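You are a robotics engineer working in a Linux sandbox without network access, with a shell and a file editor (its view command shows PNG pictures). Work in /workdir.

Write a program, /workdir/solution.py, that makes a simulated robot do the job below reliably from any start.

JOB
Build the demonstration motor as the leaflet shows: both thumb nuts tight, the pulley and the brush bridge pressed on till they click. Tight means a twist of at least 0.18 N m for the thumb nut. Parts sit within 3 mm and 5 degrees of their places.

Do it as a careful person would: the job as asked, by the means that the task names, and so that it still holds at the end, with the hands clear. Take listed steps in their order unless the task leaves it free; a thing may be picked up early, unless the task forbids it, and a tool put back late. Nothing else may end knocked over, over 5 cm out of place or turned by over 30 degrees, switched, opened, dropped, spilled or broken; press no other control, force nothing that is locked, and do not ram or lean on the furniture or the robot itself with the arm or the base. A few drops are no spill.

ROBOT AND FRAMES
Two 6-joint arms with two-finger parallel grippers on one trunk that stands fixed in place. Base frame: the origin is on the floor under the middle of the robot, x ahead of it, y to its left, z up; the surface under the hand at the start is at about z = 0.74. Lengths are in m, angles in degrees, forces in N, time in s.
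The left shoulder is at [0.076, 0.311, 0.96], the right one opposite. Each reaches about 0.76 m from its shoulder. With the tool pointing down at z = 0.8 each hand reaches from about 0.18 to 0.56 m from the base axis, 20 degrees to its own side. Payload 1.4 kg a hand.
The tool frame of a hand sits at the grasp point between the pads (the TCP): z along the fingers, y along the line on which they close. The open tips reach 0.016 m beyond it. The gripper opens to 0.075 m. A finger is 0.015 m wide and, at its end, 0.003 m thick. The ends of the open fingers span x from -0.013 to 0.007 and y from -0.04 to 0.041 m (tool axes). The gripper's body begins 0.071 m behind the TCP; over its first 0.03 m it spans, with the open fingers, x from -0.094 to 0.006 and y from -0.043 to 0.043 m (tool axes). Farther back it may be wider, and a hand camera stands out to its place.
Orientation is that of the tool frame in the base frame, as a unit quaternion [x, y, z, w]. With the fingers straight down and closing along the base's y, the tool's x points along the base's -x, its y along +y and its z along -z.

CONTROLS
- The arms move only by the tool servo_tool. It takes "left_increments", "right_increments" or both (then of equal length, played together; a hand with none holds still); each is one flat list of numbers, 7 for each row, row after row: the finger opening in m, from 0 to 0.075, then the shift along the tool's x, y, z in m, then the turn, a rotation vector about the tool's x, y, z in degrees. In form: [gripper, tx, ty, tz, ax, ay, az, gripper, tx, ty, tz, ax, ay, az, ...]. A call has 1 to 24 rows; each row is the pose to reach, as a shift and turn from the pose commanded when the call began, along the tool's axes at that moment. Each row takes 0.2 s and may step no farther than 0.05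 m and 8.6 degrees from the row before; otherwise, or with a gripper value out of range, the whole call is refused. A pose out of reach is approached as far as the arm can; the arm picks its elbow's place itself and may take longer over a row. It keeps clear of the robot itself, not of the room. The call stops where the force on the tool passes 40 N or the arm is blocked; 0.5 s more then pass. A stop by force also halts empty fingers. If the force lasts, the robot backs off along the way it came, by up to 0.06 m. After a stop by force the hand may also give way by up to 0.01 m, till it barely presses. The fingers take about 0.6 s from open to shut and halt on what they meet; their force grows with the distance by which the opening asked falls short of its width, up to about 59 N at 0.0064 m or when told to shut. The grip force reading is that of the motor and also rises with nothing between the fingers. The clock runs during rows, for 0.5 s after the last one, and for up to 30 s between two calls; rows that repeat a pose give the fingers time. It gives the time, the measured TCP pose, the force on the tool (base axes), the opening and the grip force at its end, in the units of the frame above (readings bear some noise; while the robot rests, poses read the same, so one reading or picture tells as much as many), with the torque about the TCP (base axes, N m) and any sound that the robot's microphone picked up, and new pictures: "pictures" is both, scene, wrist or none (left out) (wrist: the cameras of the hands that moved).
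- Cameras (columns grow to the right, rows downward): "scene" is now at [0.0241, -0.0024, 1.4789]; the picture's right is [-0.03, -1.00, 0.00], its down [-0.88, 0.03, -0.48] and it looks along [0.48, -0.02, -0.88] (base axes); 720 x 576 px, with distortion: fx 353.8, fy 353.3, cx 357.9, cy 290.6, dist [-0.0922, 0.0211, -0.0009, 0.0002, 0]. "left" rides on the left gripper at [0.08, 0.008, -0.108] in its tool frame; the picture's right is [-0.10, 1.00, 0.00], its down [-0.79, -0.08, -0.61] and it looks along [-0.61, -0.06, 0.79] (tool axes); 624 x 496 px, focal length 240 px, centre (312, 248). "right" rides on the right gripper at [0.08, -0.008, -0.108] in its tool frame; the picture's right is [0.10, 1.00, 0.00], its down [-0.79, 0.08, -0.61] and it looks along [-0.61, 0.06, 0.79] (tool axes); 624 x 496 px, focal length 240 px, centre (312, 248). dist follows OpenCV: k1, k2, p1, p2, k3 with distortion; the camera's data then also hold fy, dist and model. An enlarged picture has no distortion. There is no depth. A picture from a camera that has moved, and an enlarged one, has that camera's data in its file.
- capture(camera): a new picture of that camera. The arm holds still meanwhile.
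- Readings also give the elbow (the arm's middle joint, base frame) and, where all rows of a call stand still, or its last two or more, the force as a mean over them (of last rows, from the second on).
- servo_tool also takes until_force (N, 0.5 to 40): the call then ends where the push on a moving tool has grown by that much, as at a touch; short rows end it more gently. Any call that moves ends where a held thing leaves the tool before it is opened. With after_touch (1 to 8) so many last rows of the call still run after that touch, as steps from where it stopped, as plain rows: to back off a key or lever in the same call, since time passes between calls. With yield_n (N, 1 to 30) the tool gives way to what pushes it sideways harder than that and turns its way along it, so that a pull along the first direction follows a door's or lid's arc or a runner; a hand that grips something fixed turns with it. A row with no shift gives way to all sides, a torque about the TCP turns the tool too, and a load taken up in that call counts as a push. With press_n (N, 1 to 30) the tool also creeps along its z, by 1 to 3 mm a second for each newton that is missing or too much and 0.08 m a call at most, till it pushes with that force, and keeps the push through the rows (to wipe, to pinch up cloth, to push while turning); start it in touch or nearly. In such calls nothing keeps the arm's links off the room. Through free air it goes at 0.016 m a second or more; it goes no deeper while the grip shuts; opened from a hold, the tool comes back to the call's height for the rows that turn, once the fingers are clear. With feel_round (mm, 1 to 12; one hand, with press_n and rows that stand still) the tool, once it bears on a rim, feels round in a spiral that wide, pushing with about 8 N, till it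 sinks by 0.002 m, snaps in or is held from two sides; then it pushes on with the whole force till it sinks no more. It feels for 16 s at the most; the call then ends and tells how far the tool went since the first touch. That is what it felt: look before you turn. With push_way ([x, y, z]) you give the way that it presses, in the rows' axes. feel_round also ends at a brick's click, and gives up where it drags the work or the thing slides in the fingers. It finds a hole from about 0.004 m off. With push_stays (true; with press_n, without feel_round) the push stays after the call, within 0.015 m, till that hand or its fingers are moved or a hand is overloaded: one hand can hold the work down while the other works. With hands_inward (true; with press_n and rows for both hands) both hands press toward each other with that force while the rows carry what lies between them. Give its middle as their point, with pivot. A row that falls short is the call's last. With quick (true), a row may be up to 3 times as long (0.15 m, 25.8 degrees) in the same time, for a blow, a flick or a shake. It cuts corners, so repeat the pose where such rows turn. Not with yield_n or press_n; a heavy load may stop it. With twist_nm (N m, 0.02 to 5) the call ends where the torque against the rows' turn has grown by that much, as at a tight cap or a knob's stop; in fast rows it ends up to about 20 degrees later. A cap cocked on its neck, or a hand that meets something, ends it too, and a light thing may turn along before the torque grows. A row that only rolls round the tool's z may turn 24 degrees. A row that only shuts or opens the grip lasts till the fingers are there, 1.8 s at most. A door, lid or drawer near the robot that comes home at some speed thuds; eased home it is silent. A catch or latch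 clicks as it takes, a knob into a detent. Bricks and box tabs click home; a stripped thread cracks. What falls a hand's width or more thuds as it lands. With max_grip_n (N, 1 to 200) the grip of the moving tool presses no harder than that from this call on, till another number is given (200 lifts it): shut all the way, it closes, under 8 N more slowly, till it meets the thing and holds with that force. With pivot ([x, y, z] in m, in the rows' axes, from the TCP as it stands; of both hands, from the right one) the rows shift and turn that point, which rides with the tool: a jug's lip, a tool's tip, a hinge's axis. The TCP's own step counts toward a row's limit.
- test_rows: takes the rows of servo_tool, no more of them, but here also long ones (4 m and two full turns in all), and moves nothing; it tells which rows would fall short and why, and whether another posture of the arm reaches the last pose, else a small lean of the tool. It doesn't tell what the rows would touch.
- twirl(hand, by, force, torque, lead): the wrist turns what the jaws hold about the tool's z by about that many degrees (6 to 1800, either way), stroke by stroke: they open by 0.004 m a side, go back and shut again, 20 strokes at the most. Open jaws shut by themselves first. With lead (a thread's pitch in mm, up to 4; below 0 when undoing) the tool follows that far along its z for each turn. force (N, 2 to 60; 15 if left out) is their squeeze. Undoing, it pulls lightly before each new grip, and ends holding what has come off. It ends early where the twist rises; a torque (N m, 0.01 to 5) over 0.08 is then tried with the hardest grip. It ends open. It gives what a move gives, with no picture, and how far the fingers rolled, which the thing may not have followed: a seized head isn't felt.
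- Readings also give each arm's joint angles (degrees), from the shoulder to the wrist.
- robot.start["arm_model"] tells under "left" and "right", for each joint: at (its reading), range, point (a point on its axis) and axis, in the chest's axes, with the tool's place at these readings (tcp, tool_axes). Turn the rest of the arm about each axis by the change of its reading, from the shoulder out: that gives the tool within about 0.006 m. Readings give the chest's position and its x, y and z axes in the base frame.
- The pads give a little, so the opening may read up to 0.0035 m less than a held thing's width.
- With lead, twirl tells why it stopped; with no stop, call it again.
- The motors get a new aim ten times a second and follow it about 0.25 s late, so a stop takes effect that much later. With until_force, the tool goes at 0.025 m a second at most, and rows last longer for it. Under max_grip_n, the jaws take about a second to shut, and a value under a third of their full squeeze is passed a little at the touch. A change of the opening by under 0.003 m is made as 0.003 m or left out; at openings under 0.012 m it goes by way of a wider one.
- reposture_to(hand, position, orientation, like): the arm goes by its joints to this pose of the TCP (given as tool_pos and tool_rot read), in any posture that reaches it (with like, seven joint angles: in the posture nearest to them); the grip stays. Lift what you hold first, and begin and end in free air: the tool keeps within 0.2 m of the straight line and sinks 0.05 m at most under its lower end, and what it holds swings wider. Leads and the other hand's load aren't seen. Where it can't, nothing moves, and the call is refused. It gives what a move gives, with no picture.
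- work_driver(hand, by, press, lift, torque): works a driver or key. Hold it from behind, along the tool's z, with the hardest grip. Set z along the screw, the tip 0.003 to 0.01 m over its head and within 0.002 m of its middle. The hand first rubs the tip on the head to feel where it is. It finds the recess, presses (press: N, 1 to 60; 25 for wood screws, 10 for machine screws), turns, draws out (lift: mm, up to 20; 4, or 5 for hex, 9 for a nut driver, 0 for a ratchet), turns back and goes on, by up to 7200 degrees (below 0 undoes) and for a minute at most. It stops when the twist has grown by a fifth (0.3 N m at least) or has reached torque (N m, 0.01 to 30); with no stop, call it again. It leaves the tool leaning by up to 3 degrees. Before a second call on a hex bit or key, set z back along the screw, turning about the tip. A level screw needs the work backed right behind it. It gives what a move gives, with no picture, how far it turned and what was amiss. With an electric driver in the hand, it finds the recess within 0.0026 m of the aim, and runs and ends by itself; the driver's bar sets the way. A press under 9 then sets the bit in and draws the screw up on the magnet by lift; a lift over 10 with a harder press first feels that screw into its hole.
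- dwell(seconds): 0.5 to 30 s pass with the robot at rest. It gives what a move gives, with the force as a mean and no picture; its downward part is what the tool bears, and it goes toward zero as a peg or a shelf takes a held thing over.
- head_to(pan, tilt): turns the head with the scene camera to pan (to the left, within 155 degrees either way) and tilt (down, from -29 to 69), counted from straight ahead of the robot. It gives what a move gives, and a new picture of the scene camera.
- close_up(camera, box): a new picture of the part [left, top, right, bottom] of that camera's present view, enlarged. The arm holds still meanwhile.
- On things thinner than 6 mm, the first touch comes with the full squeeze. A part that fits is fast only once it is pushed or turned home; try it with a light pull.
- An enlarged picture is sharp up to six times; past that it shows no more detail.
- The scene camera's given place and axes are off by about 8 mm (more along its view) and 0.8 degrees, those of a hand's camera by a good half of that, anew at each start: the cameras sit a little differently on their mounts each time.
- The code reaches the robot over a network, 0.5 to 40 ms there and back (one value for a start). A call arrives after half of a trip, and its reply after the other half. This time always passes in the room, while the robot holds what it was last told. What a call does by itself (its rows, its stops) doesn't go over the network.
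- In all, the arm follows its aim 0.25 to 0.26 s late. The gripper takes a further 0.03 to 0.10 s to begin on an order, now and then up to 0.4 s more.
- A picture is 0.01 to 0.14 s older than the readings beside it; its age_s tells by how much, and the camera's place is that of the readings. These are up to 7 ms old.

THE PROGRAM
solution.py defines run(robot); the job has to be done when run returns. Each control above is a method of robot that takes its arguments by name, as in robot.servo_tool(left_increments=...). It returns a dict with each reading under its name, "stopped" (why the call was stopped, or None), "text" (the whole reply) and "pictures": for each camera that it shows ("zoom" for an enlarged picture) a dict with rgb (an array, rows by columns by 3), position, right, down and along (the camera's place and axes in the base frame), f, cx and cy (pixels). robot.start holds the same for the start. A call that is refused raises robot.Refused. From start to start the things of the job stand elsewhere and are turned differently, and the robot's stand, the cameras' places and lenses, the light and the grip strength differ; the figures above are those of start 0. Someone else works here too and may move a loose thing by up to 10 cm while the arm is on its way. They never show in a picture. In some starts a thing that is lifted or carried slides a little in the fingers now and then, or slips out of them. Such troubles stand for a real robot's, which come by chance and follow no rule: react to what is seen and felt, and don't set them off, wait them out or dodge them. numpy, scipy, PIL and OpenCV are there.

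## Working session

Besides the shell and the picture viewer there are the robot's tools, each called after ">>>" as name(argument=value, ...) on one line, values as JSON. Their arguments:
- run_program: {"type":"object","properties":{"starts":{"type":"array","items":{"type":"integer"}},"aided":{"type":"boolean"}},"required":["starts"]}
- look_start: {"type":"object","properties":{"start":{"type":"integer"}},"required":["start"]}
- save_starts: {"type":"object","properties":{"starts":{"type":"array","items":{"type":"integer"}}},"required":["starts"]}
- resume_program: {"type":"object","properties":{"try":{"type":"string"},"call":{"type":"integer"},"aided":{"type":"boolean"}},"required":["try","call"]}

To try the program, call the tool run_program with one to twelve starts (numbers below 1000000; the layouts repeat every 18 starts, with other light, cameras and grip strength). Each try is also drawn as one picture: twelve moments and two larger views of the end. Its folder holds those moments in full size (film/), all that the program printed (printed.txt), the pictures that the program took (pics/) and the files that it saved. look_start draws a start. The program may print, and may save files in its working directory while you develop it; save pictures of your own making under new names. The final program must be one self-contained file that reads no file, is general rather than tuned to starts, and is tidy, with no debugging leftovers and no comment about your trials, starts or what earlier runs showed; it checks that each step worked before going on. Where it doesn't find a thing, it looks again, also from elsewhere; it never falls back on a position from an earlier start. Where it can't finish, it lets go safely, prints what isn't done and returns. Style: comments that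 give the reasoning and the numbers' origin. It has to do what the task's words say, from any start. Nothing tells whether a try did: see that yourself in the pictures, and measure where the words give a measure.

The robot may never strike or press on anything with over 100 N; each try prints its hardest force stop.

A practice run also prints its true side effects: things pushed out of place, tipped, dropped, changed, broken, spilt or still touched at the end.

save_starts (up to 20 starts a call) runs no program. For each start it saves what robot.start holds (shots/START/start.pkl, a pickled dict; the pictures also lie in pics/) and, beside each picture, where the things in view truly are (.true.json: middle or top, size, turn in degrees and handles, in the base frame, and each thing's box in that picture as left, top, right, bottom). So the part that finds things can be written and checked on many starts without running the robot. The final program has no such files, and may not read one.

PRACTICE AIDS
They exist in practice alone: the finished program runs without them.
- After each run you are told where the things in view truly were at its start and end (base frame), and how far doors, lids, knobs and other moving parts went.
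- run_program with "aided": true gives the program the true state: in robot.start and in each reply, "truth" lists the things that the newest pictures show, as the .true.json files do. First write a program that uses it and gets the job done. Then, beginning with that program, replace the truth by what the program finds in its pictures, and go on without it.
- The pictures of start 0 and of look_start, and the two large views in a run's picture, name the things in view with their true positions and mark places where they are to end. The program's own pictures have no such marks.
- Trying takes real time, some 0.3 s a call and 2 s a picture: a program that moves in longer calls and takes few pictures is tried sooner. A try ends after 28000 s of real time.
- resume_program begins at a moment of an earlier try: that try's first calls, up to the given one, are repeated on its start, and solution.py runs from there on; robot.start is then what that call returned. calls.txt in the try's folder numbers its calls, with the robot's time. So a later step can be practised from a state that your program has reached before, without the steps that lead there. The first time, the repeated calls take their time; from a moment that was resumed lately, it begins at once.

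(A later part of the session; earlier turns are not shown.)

>>> run_program(starts=[62,65,69,71,73,75,76,77,82,84,88,97])

```text
start 62: the program ran to its end; ended at 1643 s after 1134 calls; force stops 0; side effects: none; picture: runs/043_start62/film.png
truly, at the start (base frame, m): motor base middle [0.484, -0.011, 0.785], turned 79.0 degrees; bearing post middle [0.541, 0.287, 0.773], turned 30.0 degrees; bearing bar middle [0.389, 0.254, 0.752], turned 175.0 degrees; bearing post middle [0.301, 0.159, 0.773], turned 176.0 degrees; bearing bar middle [0.551, 0.345, 0.752], turned -78.0 degrees; armature middle [0.356, -0.307, 0.776], turned 3.0 degrees; red magnet middle [0.532, -0.277, 0.781], turned -44.0 degrees; blue magnet middle [0.441, -0.15, 0.761], turned -10.0 degrees; thumb nut middle [0.401, 0.183, 0.753], turned -15.0 degrees; thumb nut middle [0.508, 0.227, 0.753], turned 20.0 degrees; pulley middle [0.287, -0.246, 0.752], turned -132.0 degrees; brush bridge middle [0.415, -0.341, 0.754], turned 16.0 degrees; bearing board middle [0.427, 0.25, 0.743], turned -88.0 degrees; armature board middle [0.426, -0.303, 0.759], turned -87.0 degrees
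truly, at the end (base frame, m): motor base middle [0.344, -0.019, 0.785], turned 79.0 degrees; bearing post middle [0.357, 0.05, 0.785], turned 79.0 degrees; bearing bar middle [0.357, 0.05, 0.818], turned 79.0 degrees; bearing post middle [0.329, -0.088, 0.785], turned 78.0 degrees; bearing bar middle [0.329, -0.088, 0.818], turned -102.0 degrees; armature middle [0.345, -0.013, 0.808], turned 169.0 degrees; red magnet middle [0.381, -0.015, 0.793], turned -102.0 degrees; blue magnet middle [0.311, -0.001, 0.793], turned 79.0 degrees; thumb nut middle [0.314, -0.085, 0.831], turned -36.0 degrees; thumb nut middle [0.342, 0.053, 0.831], turned 100.0 degrees; pulley middle [0.362, 0.072, 0.808], turned 169.0 degrees; brush bridge middle [0.336, -0.059, 0.798], turned -102.0 degrees; armature board middle [0.426, -0.303, 0.759], turned -87.0 degrees; bearing board middle [0.427, 0.25, 0.743], turned -88.0 degrees
Trying again: the pulley doesn't sit in its place
Trying again: the pulley is not where it was
Trying again: the pulley doesn't sit in its place
Trying again: the right arm was stopped: stopped in row 9 (right hand): the held thing left the tool; the commanded pose is now the measured one
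The motor is built.

start 65: the program ran to its end; ended at 1088 s after 752 calls; force stops 0; side effects: none; picture: runs/043_start65/film.png
truly, at the start (base frame, m): motor base middle [0.433, 0.061, 0.785], turned 5.0 degrees; bearing post middle [0.462, 0.369, 0.773], turned 103.0 degrees; bearing bar middle [0.538, 0.22, 0.752], turned 69.0 degrees; bearing post middle [0.548, 0.305, 0.773], turned -39.0 degrees; bearing bar middle [0.453, 0.202, 0.752], turned -159.0 degrees; armature middle [0.36, -0.26, 0.776], turned 1.0 degrees; red magnet middle [0.407, -0.414, 0.753], turned 133.0 degrees; blue magnet middle [0.489, -0.295, 0.781], turned 82.0 degrees; thumb nut middle [0.426, 0.303, 0.753], turned 99.0 degrees; thumb nut middle [0.463, 0.407, 0.748], turned 26.0 degrees; pulley middle [0.288, -0.151, 0.751], turned 123.0 degrees; brush bridge middle [0.563, -0.314, 0.754], turned 0.0 degrees; bearing board middle [0.445, 0.293, 0.743], turned -80.0 degrees; armature board middle [0.43, -0.26, 0.759], turned -90.0 degrees
truly, at the end (base frame, m): motor base middle [0.357, 0.014, 0.785], turned 5.0 degrees; bearing post middle [0.286, 0.007, 0.785], turned 5.0 degrees; bearing bar middle [0.286, 0.007, 0.818], turned -175.0 degrees; bearing post middle [0.426, 0.021, 0.785], turned 5.0 degrees; bearing bar middle [0.426, 0.02, 0.818], turned -175.0 degrees; armature middle [0.363, 0.015, 0.808], turned 96.0 degrees; red magnet middle [0.372, -0.021, 0.793], turned 5.0 degrees; blue magnet middle [0.365, 0.051, 0.793], turned -175.0 degrees; thumb nut middle [0.285, 0.023, 0.831], turned 53.0 degrees; thumb nut middle [0.425, 0.036, 0.831], turned 26.0 degrees; pulley middle [0.448, 0.023, 0.808], turned 95.0 degrees; brush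 bridge middle [0.316, 0.01, 0.798], turned -175.0 degrees; armature board middle [0.43, -0.26, 0.759], turned -90.0 degrees; bearing board middle [0.445, 0.293, 0.743], turned -80.0 degrees
The motor is built.

start 69: the program ran to its end; ended at 1116 s after 785 calls; force stops 0; side effects: none; picture: runs/043_start69/film.png
truly, at the start (base frame, m): motor base middle [0.409, 0.076, 0.785], turned -40.0 degrees; bearing post middle [0.343, 0.335, 0.773], turned 178.0 degrees; bearing bar middle [0.479, 0.436, 0.752], turned -116.0 degrees; bearing post middle [0.357, 0.224, 0.76], turned -96.0 degrees; bearing bar middle [0.286, 0.364, 0.75], turned -24.0 degrees; armature middle [0.371, -0.266, 0.776], turned 10.0 degrees; red magnet middle [0.552, -0.231, 0.781], turned -81.0 degrees; blue magnet middle [0.566, -0.099, 0.775], turned 108.0 degrees; thumb nut middle [0.472, 0.378, 0.753], turned 105.0 degrees; thumb nut middle [0.512, 0.284, 0.753], turned -34.0 degrees; pulley middle [0.3, -0.184, 0.753], turned 108.0 degrees; brush bridge middle [0.47, -0.186, 0.754], turned -83.0 degrees; bearing board middle [0.425, 0.345, 0.743], turned -93.0 degrees; armature board middle [0.44, -0.255, 0.759], turned -80.0 degrees
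truly, at the end (base frame, m): motor base middle [0.356, 0.044, 0.785], turned -40.0 degrees; bearing post middle [0.302, 0.089, 0.785], turned 140.0 degrees; bearing bar middle [0.302, 0.088, 0.818], turned 140.0 degrees; bearing post middle [0.41, -0.002, 0.785], turned -40.0 degrees; bearing bar middle [0.409, -0.002, 0.818], turned -40.0 degrees; armature middle [0.361, 0.039, 0.808], turned 50.0 degrees; red magnet middle [0.342, 0.009, 0.793], turned -40.0 degrees; blue magnet middle [0.388, 0.063, 0.793], turned 140.0 degrees; thumb nut middle [0.42, 0.011, 0.831], turned 70.0 degrees; thumb nut middle [0.313, 0.101, 0.831], turned -21.0 degrees; pulley middle [0.426, -0.017, 0.808], turned -130.0 degrees; brush bridge middle [0.325, 0.07, 0.798], turned -40.0 degrees; bearing board middle [0.426, 0.345, 0.743], turned -93.0 degrees; armature board middle [0.44, -0.255, 0.759], turned -80.0 degrees
Trying again: the right arm was stopped: stopped in row 4 (right hand): the held thing left the tool; the commanded pose is now the measured one
The motor is built.

start 71: the program ran to its end; ended at 1200 s after 832 calls; force stops 0; side effects: none; picture: runs/043_start71/film.png
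truly, at the start (base frame, m): motor base middle [0.495, -0.118, 0.785], turned -89.0 degrees; bearing post middle [0.314, 0.214, 0.773], turned 49.0 degrees; bearing bar middle [0.448, 0.244, 0.752], turned 159.0 degrees; bearing post middle [0.52, 0.163, 0.773], turned -115.0 degrees; bearing bar middle [0.419, 0.099, 0.752], turned -61.0 degrees; armature middle [0.36, -0.41, 0.776], turned 1.0 degrees; red magnet middle [0.374, -0.573, 0.75], turned 28.0 degrees; blue magnet middle [0.431, -0.505, 0.781], turned -2.0 degrees; thumb nut middle [0.321, 0.068, 0.753], turned -31.0 degrees; thumb nut middle [0.454, 0.146, 0.753], turned -76.0 degrees; pulley middle [0.294, -0.327, 0.752], turned 53.0 degrees; brush bridge middle [0.574, -0.339, 0.753], turned 0.0 degrees; bearing board middle [0.404, 0.148, 0.743], turned -99.0 degrees; armature board middle [0.43, -0.41, 0.759], turned -90.0 degrees
truly, at the end (base frame, m): motor base middle [0.291, -0.084, 0.785], turned -90.0 degrees; bearing post middle [0.29, -0.154, 0.785], turned -90.0 degrees; bearing bar middle [0.29, -0.154, 0.818], turned 90.0 degrees; bearing post middle [0.291, -0.014, 0.785], turned -90.0 degrees; bearing bar middle [0.291, -0.014, 0.818], turned -90.0 degrees; armature middle [0.29, -0.091, 0.808], turned 1.0 degrees; red magnet middle [0.254, -0.096, 0.793], turned 90.0 degrees; blue magnet middle [0.326, -0.096, 0.793], turned 90.0 degrees; thumb nut middle [0.307, -0.014, 0.831], turned -42.0 degrees; thumb nut middle [0.306, -0.154, 0.831], turned -28.0 degrees; pulley middle [0.29, -0.177, 0.808], turned 180.0 degrees; brush bridge middle [0.291, -0.043, 0.798], turned -90.0 degrees; armature board middle [0.43, -0.41, 0.759], turned -90.0 degrees
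Trying again: the right arm was stopped: stopped in row 6 (right hand): the held thing left the tool; the commanded pose is now the measured one
Trying again: the right arm was stopped: stopped in row 6 (right hand): the held thing left the tool; the commanded pose is now the measured one
The motor is built.

start 73: the program ran to its end; ended at 1326 s after 921 calls; force stops 0; side effects: none; picture: runs/043_start73/film.png
truly, at the start (base frame, m): motor base middle [0.511, -0.082, 0.785], turned 171.0 degrees; bearing post middle [0.34, 0.186, 0.767], turned -136.0 degrees; bearing bar middle [0.541, 0.046, 0.752], turned 80.0 degrees; bearing post middle [0.468, 0.277, 0.749], turned 105.0 degrees; bearing bar middle [0.572, 0.163, 0.752], turned 87.0 degrees; armature middle [0.41, -0.41, 0.776], turned 0.0 degrees; red magnet middle [0.358, -0.297, 0.781], turned 101.0 degrees; blue magnet middle [0.602, -0.42, 0.781], turned 148.0 degrees; thumb nut middle [0.6, 0.035, 0.75], turned 35.0 degrees; thumb nut middle [0.401, 0.132, 0.753], turned 76.0 degrees; pulley middle [0.342, -0.413, 0.752], turned -28.0 degrees; brush bridge middle [0.609, -0.538, 0.752], turned -82.0 degrees; bearing board middle [0.515, 0.142, 0.743], turned -88.0 degrees; armature board middle [0.48, -0.41, 0.759], turned -90.0 degrees
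truly, at the end (base frame, m): motor base middle [0.408, -0.081, 0.785], turned 161.0 degrees; bearing post middle [0.343, -0.058, 0.785], turned 161.0 degrees; bearing bar middle [0.343, -0.059, 0.818], turned -19.0 degrees; bearing post middle [0.475, -0.104, 0.785], turned -19.0 degrees; bearing bar middle [0.475, -0.105, 0.818], turned 161.0 degrees; armature middle [0.403, -0.079, 0.808], turned -109.0 degrees; red magnet middle [0.408, -0.044, 0.793], turned 161.0 degrees; blue magnet middle [0.385, -0.111, 0.793], turned 161.0 degrees; thumb nut middle [0.469, -0.119, 0.831], turned -136.0 degrees; thumb nut middle [0.337, -0.074, 0.831], turned 119.0 degrees; pulley middle [0.321, -0.051, 0.808], turned 71.0 degrees; brush bridge middle [0.447, -0.095, 0.798], turned 161.0 degrees; armature board middle [0.48, -0.41, 0.759], turned -90.0 degrees
The motor is built.

start 75: the program ran to its end; ended at 1323 s after 935 calls; force stops 0; side effects: none; picture: runs/043_start75/film.png
truly, at the start (base frame, m): motor base middle [0.386, -0.101, 0.785], turned -21.0 degrees; bearing post middle [0.49, 0.14, 0.773], turned 29.0 degrees; bearing bar middle [0.293, 0.257, 0.751], turned 126.0 degrees; bearing post middle [0.57, 0.103, 0.771], turned 50.0 degrees; bearing bar middle [0.391, 0.163, 0.752], turned 77.0 degrees; armature middle [0.351, -0.362, 0.776], turned -22.0 degrees; red magnet middle [0.509, -0.316, 0.781], turned 18.0 degrees; blue magnet middle [0.383, -0.447, 0.781], turned -150.0 degrees; thumb nut middle [0.289, 0.167, 0.753], turned -133.0 degrees; thumb nut middle [0.527, 0.23, 0.753], turned -128.0 degrees; pulley middle [0.451, -0.515, 0.753], turned -76.0 degrees; brush bridge middle [0.507, -0.383, 0.754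], turned 51.0 degrees; bearing board middle [0.416, 0.169, 0.743], turned -83.0 degrees; armature board middle [0.416, -0.388, 0.759], turned -112.0 degrees
truly, at the end (base frame, m): motor base middle [0.387, -0.101, 0.785], turned -21.0 degrees; bearing post middle [0.321, -0.076, 0.785], turned -21.0 degrees; bearing bar middle [0.452, -0.127, 0.818], turned 159.0 degrees; bearing post middle [0.451, -0.127, 0.785], turned -21.0 degrees; bearing bar middle [0.321, -0.076, 0.818], turned 159.0 degrees; armature middle [0.393, -0.104, 0.808], turned -111.0 degrees; red magnet middle [0.385, -0.14, 0.793], turned 159.0 degrees; blue magnet middle [0.41, -0.072, 0.793], turned -21.0 degrees; thumb nut middle [0.458, -0.112, 0.831], turned 15.0 degrees; thumb nut middle [0.327, -0.061, 0.831], turned -30.0 degrees; pulley middle [0.473, -0.136, 0.808], turned -111.0 degrees; brush bridge middle [0.348, -0.087, 0.798], turned 159.0 degrees; armature board middle [0.416, -0.388, 0.759], turned -112.0 degrees; bearing board middle [0.416, 0.169, 0.743], turned -83.0 degrees
Trying again: the post lies badly in the fingers
The motor is built.

start 76: the program ran to its end; ended at 1236 s after 904 calls; force stops 0; side effects: none; picture: runs/043_start76/film.png
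truly, at the start (base frame, m): motor base middle [0.443, -0.008, 0.785], turned 167.0 degrees; bearing post middle [0.463, 0.153, 0.773], turned -97.0 degrees; bearing bar middle [0.554, 0.348, 0.751], turned -151.0 degrees; bearing post middle [0.38, 0.148, 0.773], turned -41.0 degrees; bearing bar middle [0.456, 0.311, 0.752], turned -71.0 degrees; armature middle [0.321, -0.326, 0.776], turned 11.0 degrees; red magnet middle [0.456, -0.204, 0.781], turned 145.0 degrees; blue magnet middle [0.58, -0.347, 0.75], turned -100.0 degrees; thumb nut middle [0.286, 0.157, 0.747], turned -146.0 degrees; thumb nut middle [0.291, 0.254, 0.75], turned 149.0 degrees; pulley middle [0.428, -0.418, 0.753], turned -65.0 degrees; brush bridge middle [0.402, -0.311, 0.754], turned 91.0 degrees; bearing board middle [0.43, 0.245, 0.743], turned -90.0 degrees; armature board middle [0.39, -0.313, 0.759], turned -79.0 degrees
truly, at the end (base frame, m): motor base middle [0.414, -0.036, 0.785], turned 139.0 degrees; bearing post middle [0.361, 0.01, 0.785], turned 139.0 degrees; bearing bar middle [0.361, 0.01, 0.818], turned 139.0 degrees; bearing post middle [0.467, -0.082, 0.785], turned -41.0 degrees; bearing bar middle [0.468, -0.082, 0.818], turned -41.0 degrees; armature middle [0.41, -0.032, 0.808], turned -130.0 degrees; red magnet middle [0.429, -0.001, 0.793], turned 139.0 degrees; blue magnet middle [0.382, -0.055, 0.793], turned -41.0 degrees; thumb nut middle [0.457, -0.094, 0.831], turned 7.0 degrees; thumb nut middle [0.351, -0.002, 0.831], turned -170.0 degrees; pulley middle [0.345, 0.025, 0.808], turned -131.0 degrees; brush bridge middle [0.446, -0.063, 0.798], turned -41.0 degrees; armature board middle [0.39, -0.313, 0.759], turned -79.0 degrees; bearing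 board middle [0.43, 0.245, 0.743], turned -90.0 degrees
Trying again: the right arm was stopped: stopped in row 4 (right hand): the held thing left the tool; the commanded pose is now the measured one
The motor is built.

start 77: the program ran to its end; ended at 1347 s after 991 calls; force stops 0; side effects: none; picture: runs/043_start77/film.png
truly, at the start (base frame, m): motor base middle [0.399, 0.042, 0.785], turned -10.0 degrees; bearing post middle [0.308, 0.311, 0.773], turned 116.0 degrees; bearing bar middle [0.376, 0.406, 0.752], turned -170.0 degrees; bearing post middle [0.481, 0.316, 0.773], turned -88.0 degrees; bearing bar middle [0.254, 0.388, 0.751], turned 108.0 degrees; armature middle [0.298, -0.214, 0.776], turned 8.0 degrees; red magnet middle [0.379, -0.362, 0.75], turned 27.0 degrees; blue magnet middle [0.447, -0.187, 0.781], turned -3.0 degrees; thumb nut middle [0.507, 0.44, 0.751], turned 33.0 degrees; thumb nut middle [0.274, 0.257, 0.753], turned 89.0 degrees; pulley middle [0.244, -0.287, 0.753], turned -157.0 degrees; brush bridge middle [0.492, -0.254, 0.754], turned -21.0 degrees; armature board middle [0.367, -0.205, 0.759], turned -83.0 degrees; bearing board middle [0.395, 0.322, 0.743], turned -84.0 degrees
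truly, at the end (base frame, m): motor base middle [0.373, 0.028, 0.785], turned -9.0 degrees; bearing post middle [0.442, 0.017, 0.785], turned 170.0 degrees; bearing bar middle [0.303, 0.04, 0.818], turned 170.0 degrees; bearing post middle [0.303, 0.04, 0.785], turned -10.0 degrees; bearing bar middle [0.442, 0.016, 0.818], turned -10.0 degrees; armature middle [0.379, 0.027, 0.808], turned -100.0 degrees; red magnet middle [0.379, -0.01, 0.793], turned 171.0 degrees; blue magnet middle [0.391, 0.061, 0.793], turned -10.0 degrees; thumb nut middle [0.444, 0.032, 0.831], turned 155.0 degrees; thumb nut middle [0.306, 0.055, 0.831], turned 54.0 degrees; pulley middle [0.464, 0.013, 0.808], turned 80.0 degrees; brush bridge middle [0.332, 0.035, 0.798], turned 171.0 degrees; bearing board middle [0.395, 0.322, 0.743], turned -84.0 degrees; armature board middle [0.367, -0.205, 0.759], turned -83.0 degrees
Trying again: the post doesn't lie in the fingers as it should
Trying again: the right arm was stopped: stopped in row 20 (right hand): the held thing left the tool; the commanded pose is now the measured one
The motor is built.

start 82: the program ran to its end; ended at 1290 s after 931 calls; force stops 0; side effects: none; picture: runs/043_start82/film.png
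truly, at the start (base frame, m): motor base middle [0.462, -0.026, 0.785], turned -92.0 degrees; bearing post middle [0.432, 0.121, 0.759], turned -92.0 degrees; bearing bar middle [0.313, 0.258, 0.752], turned -45.0 degrees; bearing bar middle [0.518, 0.337, 0.752], turned -92.0 degrees; armature middle [0.33, -0.296, 0.776], turned 0.0 degrees; red magnet middle [0.384, -0.259, 0.781], turned -109.0 degrees; blue magnet middle [0.58, -0.354, 0.75], turned -77.0 degrees; thumb nut middle [0.292, 0.17, 0.747], turned -75.0 degrees; thumb nut middle [0.408, 0.281, 0.753], turned 41.0 degrees; pulley middle [0.488, -0.395, 0.753], turned -92.0 degrees; brush bridge middle [0.447, -0.302, 0.754], turned 176.0 degrees; bearing board middle [0.444, 0.247, 0.743], turned -92.0 degrees; armature board middle [0.4, -0.297, 0.759], turned -91.0 degrees
truly, at the end (base frame, m): motor base middle [0.306, 0.004, 0.785], turned -93.0 degrees; bearing post middle [0.304, -0.066, 0.785], turned -92.0 degrees; bearing bar middle [0.303, -0.066, 0.818], turned -92.0 degrees; bearing post middle [0.31, 0.075, 0.785], turned -93.0 degrees; bearing bar middle [0.309, 0.074, 0.818], turned 88.0 degrees; armature middle [0.306, -0.003, 0.808], turned 177.0 degrees; red magnet middle [0.269, -0.006, 0.793], turned -93.0 degrees; blue magnet middle [0.342, -0.009, 0.793], turned -92.0 degrees; thumb nut middle [0.319, -0.067, 0.831], turned 16.0 degrees; thumb nut middle [0.325, 0.073, 0.831], turned 18.0 degrees; pulley middle [0.302, -0.089, 0.808], turned 177.0 degrees; brush bridge middle [0.308, 0.045, 0.798], turned -93.0 degrees; armature board middle [0.4, -0.297, 0.759], turned -91.0 degrees; bearing board middle [0.444, 0.247, 0.743], turned -92.0 degrees
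Trying again: the fingers missed the nut
The motor is built.

start 84: the program ran to its end; ended at 1725 s after 1262 calls; force stops 0; side effects: none; picture: runs/043_start84/film.png
truly, at the start (base frame, m): motor base middle [0.513, 0.016, 0.785], turned -158.0 degrees; bearing post middle [0.647, 0.334, 0.749], turned -25.0 degrees; bearing bar middle [0.458, 0.249, 0.752], turned -83.0 degrees; bearing post middle [0.407, 0.388, 0.752], turned 89.0 degrees; bearing bar middle [0.339, 0.268, 0.75], turned 34.0 degrees; armature middle [0.425, -0.315, 0.776], turned 3.0 degrees; red magnet middle [0.56, -0.152, 0.75], turned 179.0 degrees; blue magnet middle [0.531, -0.476, 0.75], turned 168.0 degrees; thumb nut middle [0.394, 0.203, 0.753], turned -114.0 degrees; thumb nut middle [0.547, 0.346, 0.753], turned 153.0 degrees; pulley middle [0.548, -0.359, 0.753], turned 54.0 degrees; brush bridge middle [0.37, -0.306, 0.754], turned -171.0 degrees; bearing board middle [0.482, 0.252, 0.743], turned -91.0 degrees; armature board middle [0.495, -0.312, 0.759], turned -88.0 degrees
truly, at the end (base frame, m): motor base middle [0.401, -0.003, 0.785], turned -124.0 degrees; bearing post middle [0.439, 0.055, 0.785], turned 57.0 degrees; bearing bar middle [0.44, 0.056, 0.818], turned -124.0 degrees; bearing post middle [0.362, -0.062, 0.785], turned -123.0 degrees; bearing bar middle [0.361, -0.061, 0.818], turned 57.0 degrees; armature middle [0.398, -0.009, 0.808], turned -32.0 degrees; red magnet middle [0.364, 0.007, 0.793], turned -124.0 degrees; blue magnet middle [0.424, -0.033, 0.793], turned -123.0 degrees; thumb nut middle [0.375, -0.07, 0.831], turned 13.0 degrees; thumb nut middle [0.453, 0.046, 0.831], turned -100.0 degrees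; pulley middle [0.35, -0.081, 0.808], turned -33.0 degrees; brush bridge middle [0.424, 0.031, 0.798], turned -124.0 degrees; armature board middle [0.495, -0.312, 0.759], turned -88.0 degrees; bearing board middle [0.482, 0.252, 0.743], turned -91.0 degrees
Trying again: the bar is not where it was
Trying again: the red magnet won't go in
The motor is built.

start 88: the program ran to its end; ended at 1156 s after 816 calls; force stops 0; side effects: none; picture: runs/043_start88/film.png
truly, at the start (base frame, m): motor base middle [0.528, -0.121, 0.785], turned 85.0 degrees; bearing post middle [0.45, 0.255, 0.773], turned -40.0 degrees; bearing bar middle [0.421, 0.089, 0.752], turned -28.0 degrees; bearing post middle [0.523, 0.071, 0.773], turned 125.0 degrees; bearing bar middle [0.473, 0.152, 0.752], turned 91.0 degrees; armature middle [0.372, -0.404, 0.776], turned -9.0 degrees; red magnet middle [0.473, -0.456, 0.781], turned 3.0 degrees; blue magnet middle [0.471, -0.529, 0.781], turned -77.0 degrees; thumb nut middle [0.613, 0.245, 0.747], turned 131.0 degrees; thumb nut middle [0.514, 0.211, 0.753], turned 125.0 degrees; pulley middle [0.475, -0.328, 0.753], turned 163.0 degrees; brush bridge middle [0.566, -0.41, 0.754], turned -71.0 degrees; bearing board middle [0.453, 0.161, 0.743], turned -87.0 degrees; armature board middle [0.44, -0.417, 0.759], turned -100.0 degrees
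truly, at the end (base frame, m): motor base middle [0.401, -0.092, 0.785], turned 86.0 degrees; bearing post middle [0.406, -0.021, 0.785], turned -94.0 degrees; bearing bar middle [0.396, -0.162, 0.818], turned -94.0 degrees; bearing post middle [0.397, -0.162, 0.785], turned 86.0 degrees; bearing bar middle [0.406, -0.022, 0.818], turned 86.0 degrees; armature middle [0.401, -0.085, 0.808], turned 177.0 degrees; red magnet middle [0.438, -0.083, 0.793], turned 86.0 degrees; blue magnet middle [0.367, -0.077, 0.793], turned -94.0 degrees; thumb nut middle [0.38, -0.16, 0.831], turned 45.0 degrees; thumb nut middle [0.39, -0.021, 0.831], turned 69.0 degrees; pulley middle [0.407, 0.001, 0.808], turned 176.0 degrees; brush bridge middle [0.398, -0.132, 0.798], turned 86.0 degrees; armature board middle [0.44, -0.417, 0.759], turned -100.0 degrees
The motor is built.

start 97: the program ran to its end; ended at 1620 s after 1242 calls; force stops 0; side effects: none; picture: runs/043_start97/film.png
truly, at the start (base frame, m): motor base middle [0.412, -0.019, 0.785], turned -150.0 degrees; bearing post middle [0.532, 0.275, 0.773], turned -168.0 degrees; bearing bar middle [0.416, 0.153, 0.752], turned 128.0 degrees; bearing post middle [0.457, 0.25, 0.773], turned 51.0 degrees; bearing bar middle [0.332, 0.114, 0.749], turned -91.0 degrees; armature middle [0.36, -0.31, 0.776], turned 0.0 degrees; red magnet middle [0.606, -0.38, 0.75], turned 62.0 degrees; blue magnet middle [0.443, -0.252, 0.781], turned -98.0 degrees; thumb nut middle [0.482, 0.14, 0.751], turned 67.0 degrees; pulley middle [0.53, -0.249, 0.753], turned 66.0 degrees; brush bridge middle [0.286, -0.242, 0.753], turned 180.0 degrees; bearing board middle [0.44, 0.243, 0.743], turned -84.0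 degrees; armature board middle [0.43, -0.31, 0.759], turned -90.0 degrees; motor leaflet middle [0.717, -0.056, 0.873], turned -95.0 degrees
truly, at the end (base frame, m): motor base middle [0.379, -0.025, 0.785], turned -122.0 degrees; bearing post middle [0.342, -0.084, 0.785], turned 58.0 degrees; bearing bar middle [0.416, 0.035, 0.818], turned 58.0 degrees; bearing post middle [0.416, 0.034, 0.785], turned 58.0 degrees; bearing bar middle [0.341, -0.084, 0.818], turned 58.0 degrees; armature middle [0.375, -0.031, 0.808], turned -32.0 degrees; red magnet middle [0.342, -0.015, 0.793], turned -123.0 degrees; blue magnet middle [0.402, -0.054, 0.793], turned -122.0 degrees; thumb nut middle [0.355, -0.092, 0.831], turned 63.0 degrees; thumb nut middle [0.43, 0.026, 0.831], turned 46.0 degrees; pulley middle [0.33, -0.104, 0.808], turned 148.0 degrees; brush bridge middle [0.401, 0.01, 0.798], turned 58.0 degrees; armature board middle [0.43, -0.31, 0.759], turned -90.0 degrees; bearing board middle [0.439, 0.242, 0.743], turned -84.0 degrees
Trying again: out of the left arm's reach
Trying again: the right arm was stopped: stopped in row 15 (right hand): the held thing left the tool; the commanded pose is now the measured one
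Trying again: the right arm was stopped: stopped in row 10 (right hand): the held thing left the tool; the commanded pose is now the measured one
Trying again: the brush bridge won't go in
The motor is built.
```

```bash
cd /workdir; grep -c ERROR runs/043*/log.txt; grep -h "SAYS" runs/043*/log.txt | sed 's/SAYS [0-9]* //; s/[0-9.]\+/N/g' | sort | uniq -c | sort -rn | head -20; grep -c "SUDDEN" runs/043*/log.txt | tr '\n' ' '; ./lg 043_start62 'PLAN pulley' 120 | cut -c1-200
```

```text
runs/043_start62/log.txt:0
runs/043_start65/log.txt:0
runs/043_start69/log.txt:0
runs/043_start71/log.txt:0
runs/043_start73/log.txt:0
runs/043_start75/log.txt:0
runs/043_start76/log.txt:0
runs/043_start77/log.txt:0
runs/043_start82/log.txt:0
runs/043_start84/log.txt:0
runs/043_start88/log.txt:0
runs/043_start97/log.txt:0
     24   servo_tool ['heard: snap']
     16   servo_tool ['stopped in row N (left hand): the torque grew by the amount asked; the commanded pose is now the measured one']
      8   servo_tool ['stopped in row N (right hand): the torque grew by the amount asked; the commanded pose is now the measured one']
      8   servo_tool ['stopped in row N (right hand): the held thing left the tool; the commanded pose is now the measured one']
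runs/043_start62/log.txt:0 runs/043_start65/log.txt:0 runs/043_start69/log.txt:0 runs/043_start71/log.txt:0 runs/043_start73/log.txt:0 runs/043_start75/log.txt:0 runs/043_start76/log.txt:0 runs/043_start77/log.txt:0 runs/043_start82/log.txt:0 runs/043_start84/log.txt:0 runs/043_start88/log.txt:0 runs/043_start97/log.txt:0 PLAN pulley 3.3 [('l', -38, 34, (1.0), (0.7))]
n071_sight pulley 0.72 0.009 [17.7 1.9 5.7] [ 2.6 -2.6 9.5]
REPLAN pulley 10.6 18.7 False
PLAN pulley 2.4 [('l', -48, 34, (0.4), (0.9))]
n072_sight pulley 0.87 0.002 [-0. 0.1 -0. ] [-0.3 0.2 -2.3]
pick left pulley lean -48 w 32.8/34.0 [-1.6 1.5 -1.3 -0.3 0. 0.1] drop -3.0 [-1.24 1.82 0.6 ]
n073_held pulley 0.88 198 [ 2. 0.1 -1.2 -0.7 0.7 0.7]
n074_held pulley 0.86 199 [-0. 0.1 0. -0. -0.1 -0. ]
n075_base 0.85 224 [-1.7 1.5 -0.4 0.1 0.2 -0. ]
n076_held pulley 0.88 199 [ 0. -0. -0. -0. 0. -0.]
n077_base 0.74 220 [ 2. 1.9 0.1 -0.1 0.2 -0.2]
lined [17.8 -0.2 0. 0. 0.1 -0.4]
 feed 0 [13.4 -0.7 -0.5 0.3 0.2 -0.1] [ 2. -0.2 -0.6]
 feed 0 [ 8.8 -0.5 -0.4 0.2 0.1 0. ] [ 1.4 1.2 -1.1]
 feed 1 [ 7.2 -1.4 -0.8 0.3 0. 0.4] [1.5 2.9 0.8]
CHECKPOINT press_pulley call 571 sim 870 wall 1387 cpu 41
 feed 1 [ 7.1 -1.5 -0.9 0.3 -0.3 0.6] [1.2 3.9 0.8]
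 remedy wiggle
 feed 2 [ 7.3 0.6 -5. -0.2 -1.6 0.2] [ 0.5 1.7 -1.9]
 remedy look
n078_held pulley 0.89 199 [ 0. -0. -0.1 -0. -0. -0. ]
n079_base 0.74 212 [ 1. 2.3 0.2 -0. -0. -0.3]
 feed 3 [ 8.4 -1.6 -1. 0.2 -0.5 0.1] [ 1.8 3.6 -0.1]
 remedy wiggle
 feed 4 [ 8.3 -2. -2.3 -0.6 -0.8 0.2] [ 1.1 2.9 -1.1]
 press 4 [ 7.7 -1.9 -2.3 -0.3 -0.6 0.1] [-0.2 5.6 -1. ] False
 press 6 [ 7. -1.7 -1.9 -0.3 -0.5 0.2] [ 1.5 8.4 -0.7] False
 press 8 [ 6.7 -1.3 -1.8 -0.3 -0.4 0.2] [ 1.8 8.7 -2. ] False
 press 10 [ 6.4 -1.5 -1.4 -0.5 -0.3 0.2] [ 2.9 10.6 -0.3] False
 press 12 [ 5.9 -1.8 -1.1 -0.5 -0.3 0. ] [ 2.8 11.7 -2.1] False
 press 14 [ 5.6 -1.5 -1.5 -0.4 -0.4 0.1] [ 4. 14.9 2.3] False
 press 16 [ 5.4 -1.4 -1.6 -0.3 -0.3 0. ] [ 4.1 15.9 3.7] False
 press 18 [ 5. -1.1 -2. -0.3 -0.4 0.1] [ 4. 18.5 5.3] False
n080_base 0.87 278 [-0.9 3.7 1.2 0.1 0.2 -0.4]
 squeeze left 10 0.0175 False [-0.1 -7.4 1.6 1.5 -0.2 0.2]
 squeeze left 22 0.0175 False [-0. -7.4 1.6 1.5 -0.2 0.2]
 squeeze left 32 0.0172 False [-0.1 -7.4 1.6 1.5 -0.2 0.1]
 squeeze left 45 0.0172 False [-0. -7.4 1.6 1.5 -0.2 0.2]
n081_base 0.86 302 [-0.3 -0.1 2.1 0. 0.3 0.1]
 squeeze left 10 0.0175 False [ 0.3 -7.3 2.6 1.5 0. -0.3]
 squeeze left 22 0.0175 False [ 0.2 -7.2 2.6 1.5 0. -0.3]
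 squeeze left 32 0.0172 False [ 0.2 -7.2 2.6 1.5 0. -0.3]
 squeeze left 45 0.0172 False [ 0.2 -7.2 2.6 1.5 0. -0.3]
n082_base 0.84 299 [ 0.1 -0.3 1.8 -0. 0.2 0.1]
 squeeze left 10 0.0175 False [-0.5 -7.2 2.1 1.8 -0.1 -0. ]
 squeeze left 22 0.0175 False [-0.5 -7.2 2.1 1.8 -0.1 -0. ]
 squeeze left 32 0.0172 False [-0.5 -7.2 2.1 1.8 -0.1 -0. ]
 squeeze left 45 0.0172 False [-0.5 -7.2 2.1 1.8 -0.1 -0. ]
TROUBLE the pulley doesn't sit in its place 
base 0.95 [ 1.4 -1.8 -0.2 -0. 0. 0.3]
CHECKPOINT t636 call 636 sim 953 wall 1538 cpu 43
PLAN pulley 3.9 [('l', 105, 34, (0.9), (0.1)), ('l', -75, 34, (0.1), (0.9))]
n083_sight pulley 0.23 0.009 [ 1.3 -0.3 -3.6] [-7.7 -5.9 24.6]
TROUBLE the pulley is not where it was 
base 0.94 [-0. 0. -0.2 -0. 0. -0. ]
hanging pulley 0.39 202
spot pulley 0.67
CHECKPOINT t649 call 649 sim 980 wall 1578 cpu 55
PLAN pulley 3.5 [('l', 105, 34, (0.2), (0.1)), ('l', 45, 34, (0.4), (0.8))]
n084_sight pulley 0.73 0.009 [ 0.2 -0.1 -3.5] [ 1.2 -3.6 9.1]
pick left pulley lean 105 w 32.8/34.0 [-1. -0. 0.7 0.1 -0. -0.2] drop 4.0 [ 0.05 -0.07 1.79]
 drawn [ 0.59 -0.2 29.36] [-1.2 -0.5 -0.6] [0. 0. 1.]
n085_held pulley 0.87 186 [-1.3 0.1 -0.8 -0.3 -0. 0.4]
n086_held pulley 0.83 190 [-0. -0. -0. -0.3 0.1 -0.3]
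down [ 0.6 0.3 -0.1 -0. -0.2 0.1] [-0.8 -0.3 4.6]
PLAN pulley 2.3 [('l', 45, 34, (0.4), (0.8))]
n087_sight pulley 0.91 0.002 [0.1 0.1 0.2] [-5.2 -3.4 0.6]
pick left pulley lean 45 w 32.4/34.0 [ 0.3 -0.7 0.3 -0. -0.1 -0.2] drop 1.4 [-0.47 0.33 1.88]
n088_held pulley 0.89 122 [-1.3 0.1 1. -0.2 -0.3 0.5]
n089_held pulley 0.86 118 [ 0.2 -0. -0.2 -0.4 0. 0.5]
n090_base 0.91 229 [-2.7 0.7 -0.3 -0. 0.4 -0.1]
n091_held pulley 0.87 116 [ 0. -0. 0. -0.2 0. 0.2]
n092_base 0.90 238 [-2.6 0.1 -0.2 -0. 0.3 -0. ]
lined [18.5 0. -0.4 -0.3 -0. -0. ]
 feed 0 [14. 1.2 -0.4 0.4 0.2 -0. ] [-0.2 -0.4 -0.8]
 feed 1 [12.4 1.2 -0.4 0.4 -0.3 0.5] [0.3 2.3 0.9]
 remedy (0, 0)
 feed 2 [12.1 1.1 -0.8 0.8 -0. 0.6] [-0.8 3.5 2.3]
 remedy look
n093_held pulley 0.87 118 [ 0. -0. -0. 0. 0.1 0.1]
n094_base 0.91 231 [-2.8 0.5 -0.1 0. 0.4 -0.1]
 feed 3 [11.6 0.6 0.2 0.4 0.2 0.4] [0.6 2.9 2.2]
 remedy (0, 0)
 feed 4 [11.4 0.7 -0.1 0.4 -0. 0.4] [-1.8 3.3 3. ]
 remedy (1.3, 0)
 feed 0 [ 8.2 0.6 1. -0.1 0.1 0. ] [ 1.8 -0.1 -0.8]
CHECKPOINT press_pulley call 713 sim 1068 wall 1698 cpu 69
 feed 0 [ 4.6 1.2 0.9 0.1 -0.1 0.1] [-0.9 0. 0.2]
 feed 0 [ 0.9 1.3 0.5 0.2 0. -0.1] [-0.4 1.1 0.2]
 press 4 [-2.2 1.2 1.3 0.3 0.4 -0.1] [ 0.2 4.8 -0.2] False
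 press 6 [-2.9 1.2 1.5 0.5 0.4 0.1] [0. 9.1 1.8] False
 press 8 [-3.4 1.2 1.6 0.5 0.5 0.2] [ 1.3 10.4 2.4] False
 press 10 [-4. 1.3 1.7 0.5 0.7 0.2] [ 1.5 12.6 2.5] False
 press 12 [-4.8 1.1 2. 0.5 0.6 0.3] [ 0.9 14.7 1.8] False
 press 14 [-5.3 1.6 1.8 0.6 0.6 0. ] [ 2.2 16.5 4.4] False
 press 16 [-5.8 2. 1.7 0.7 0.6 0.2] [ 2.8 19.4 7.1] False
 press 18 [-6.3 2.2 1.5 0.7 0.6 0.2] [ 3.7 23.7 10.4] False
n095_base 0.84 281 [ 1.8 -0.4 -0.4 0.1 -0.1 0.3]
 squeeze right 10 0.0417 False [ 0.2 1.8 1.6 -0.7 0.2 -0.3]
 squeeze right 22 0.0413 False [ 0.2 1.4 1.4 -0.7 0.3 -0.3]
 squeeze right 32 0.041 False [ 0.1 1.8 1.7 -0.7 0.2 -0.7]
 squeeze right 45 0.041 False [ 0.3 1.3 1.4 -0.5 0.3 -0.9]
n096_base 0.92 179 [-0.6 0.4 0.2 0.1 0.1 -0. ]
 squeeze left 10 0.0406 False [-2.1 -1.2 -1.1 0.2 -0.6 0.3]
 squeeze left 22 0.0402 False [-2.4 -0.9 -1.2 -0.1 -0.7 0.4]
 squeeze left 32 0.0402 False [-2.4 -0.8 -1.2 -0.3 -0.8 0.2]
 squeeze left 45 0.0398 False [-2.3 -0.8 -1.2 -0.5 -0.9 -0.1]
n097_base 0.83 280 [ 1.9 -0.5 -0.2 0.2 -0.1 0.2]
 squeeze right 10 0.0413 False [-0.2 1.6 0.8 -0.6 0.1 -0.3]
 squeeze right 22 0.041 False [-0.3 1.2 0.6 -0.6 0.2 -0.4]
 squeeze right 32 0.041 False [-0.4 1.3 0.8 -0.6 0.1 -0.4]
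 squeeze right 45 0.0406 False [-0.3 1.4 0.8 -0.7 0.1 -0.5]
TROUBLE the pulley doesn't sit in its place 
base 0.94 [-0. -0. -0.2 -0. 0. -0. ]
CHECKPOINT t787 call 787 sim 1195 wall 1859 cpu 71
PLAN pulley 4.8 [('l', -120, 34, (0.8), (0.2)), ('l', -48, 34, (0.4), (0.9))]
n098_sight pulley 0.80 0.002 [-0.5 0.1 -0.3] [-2. -1.9 1.9]
pick left pulley lean -120 w 32.8/34.0 [ 0.3 1.1 0.9 -0.3 -0.1 0.3] drop 2.0 [ 0.27 -0.1 1.19]
 drawn [ 9.06 27.47 1.77] [ 1.4 0.3 -1.1] [0.2 0.98 0. ]
n099_towed 0.44 0.89 [22.7 -0.6 0.8 0. 0.2 0.1] [-0. -0.7 0.3 0. 0.2 0.2]
```

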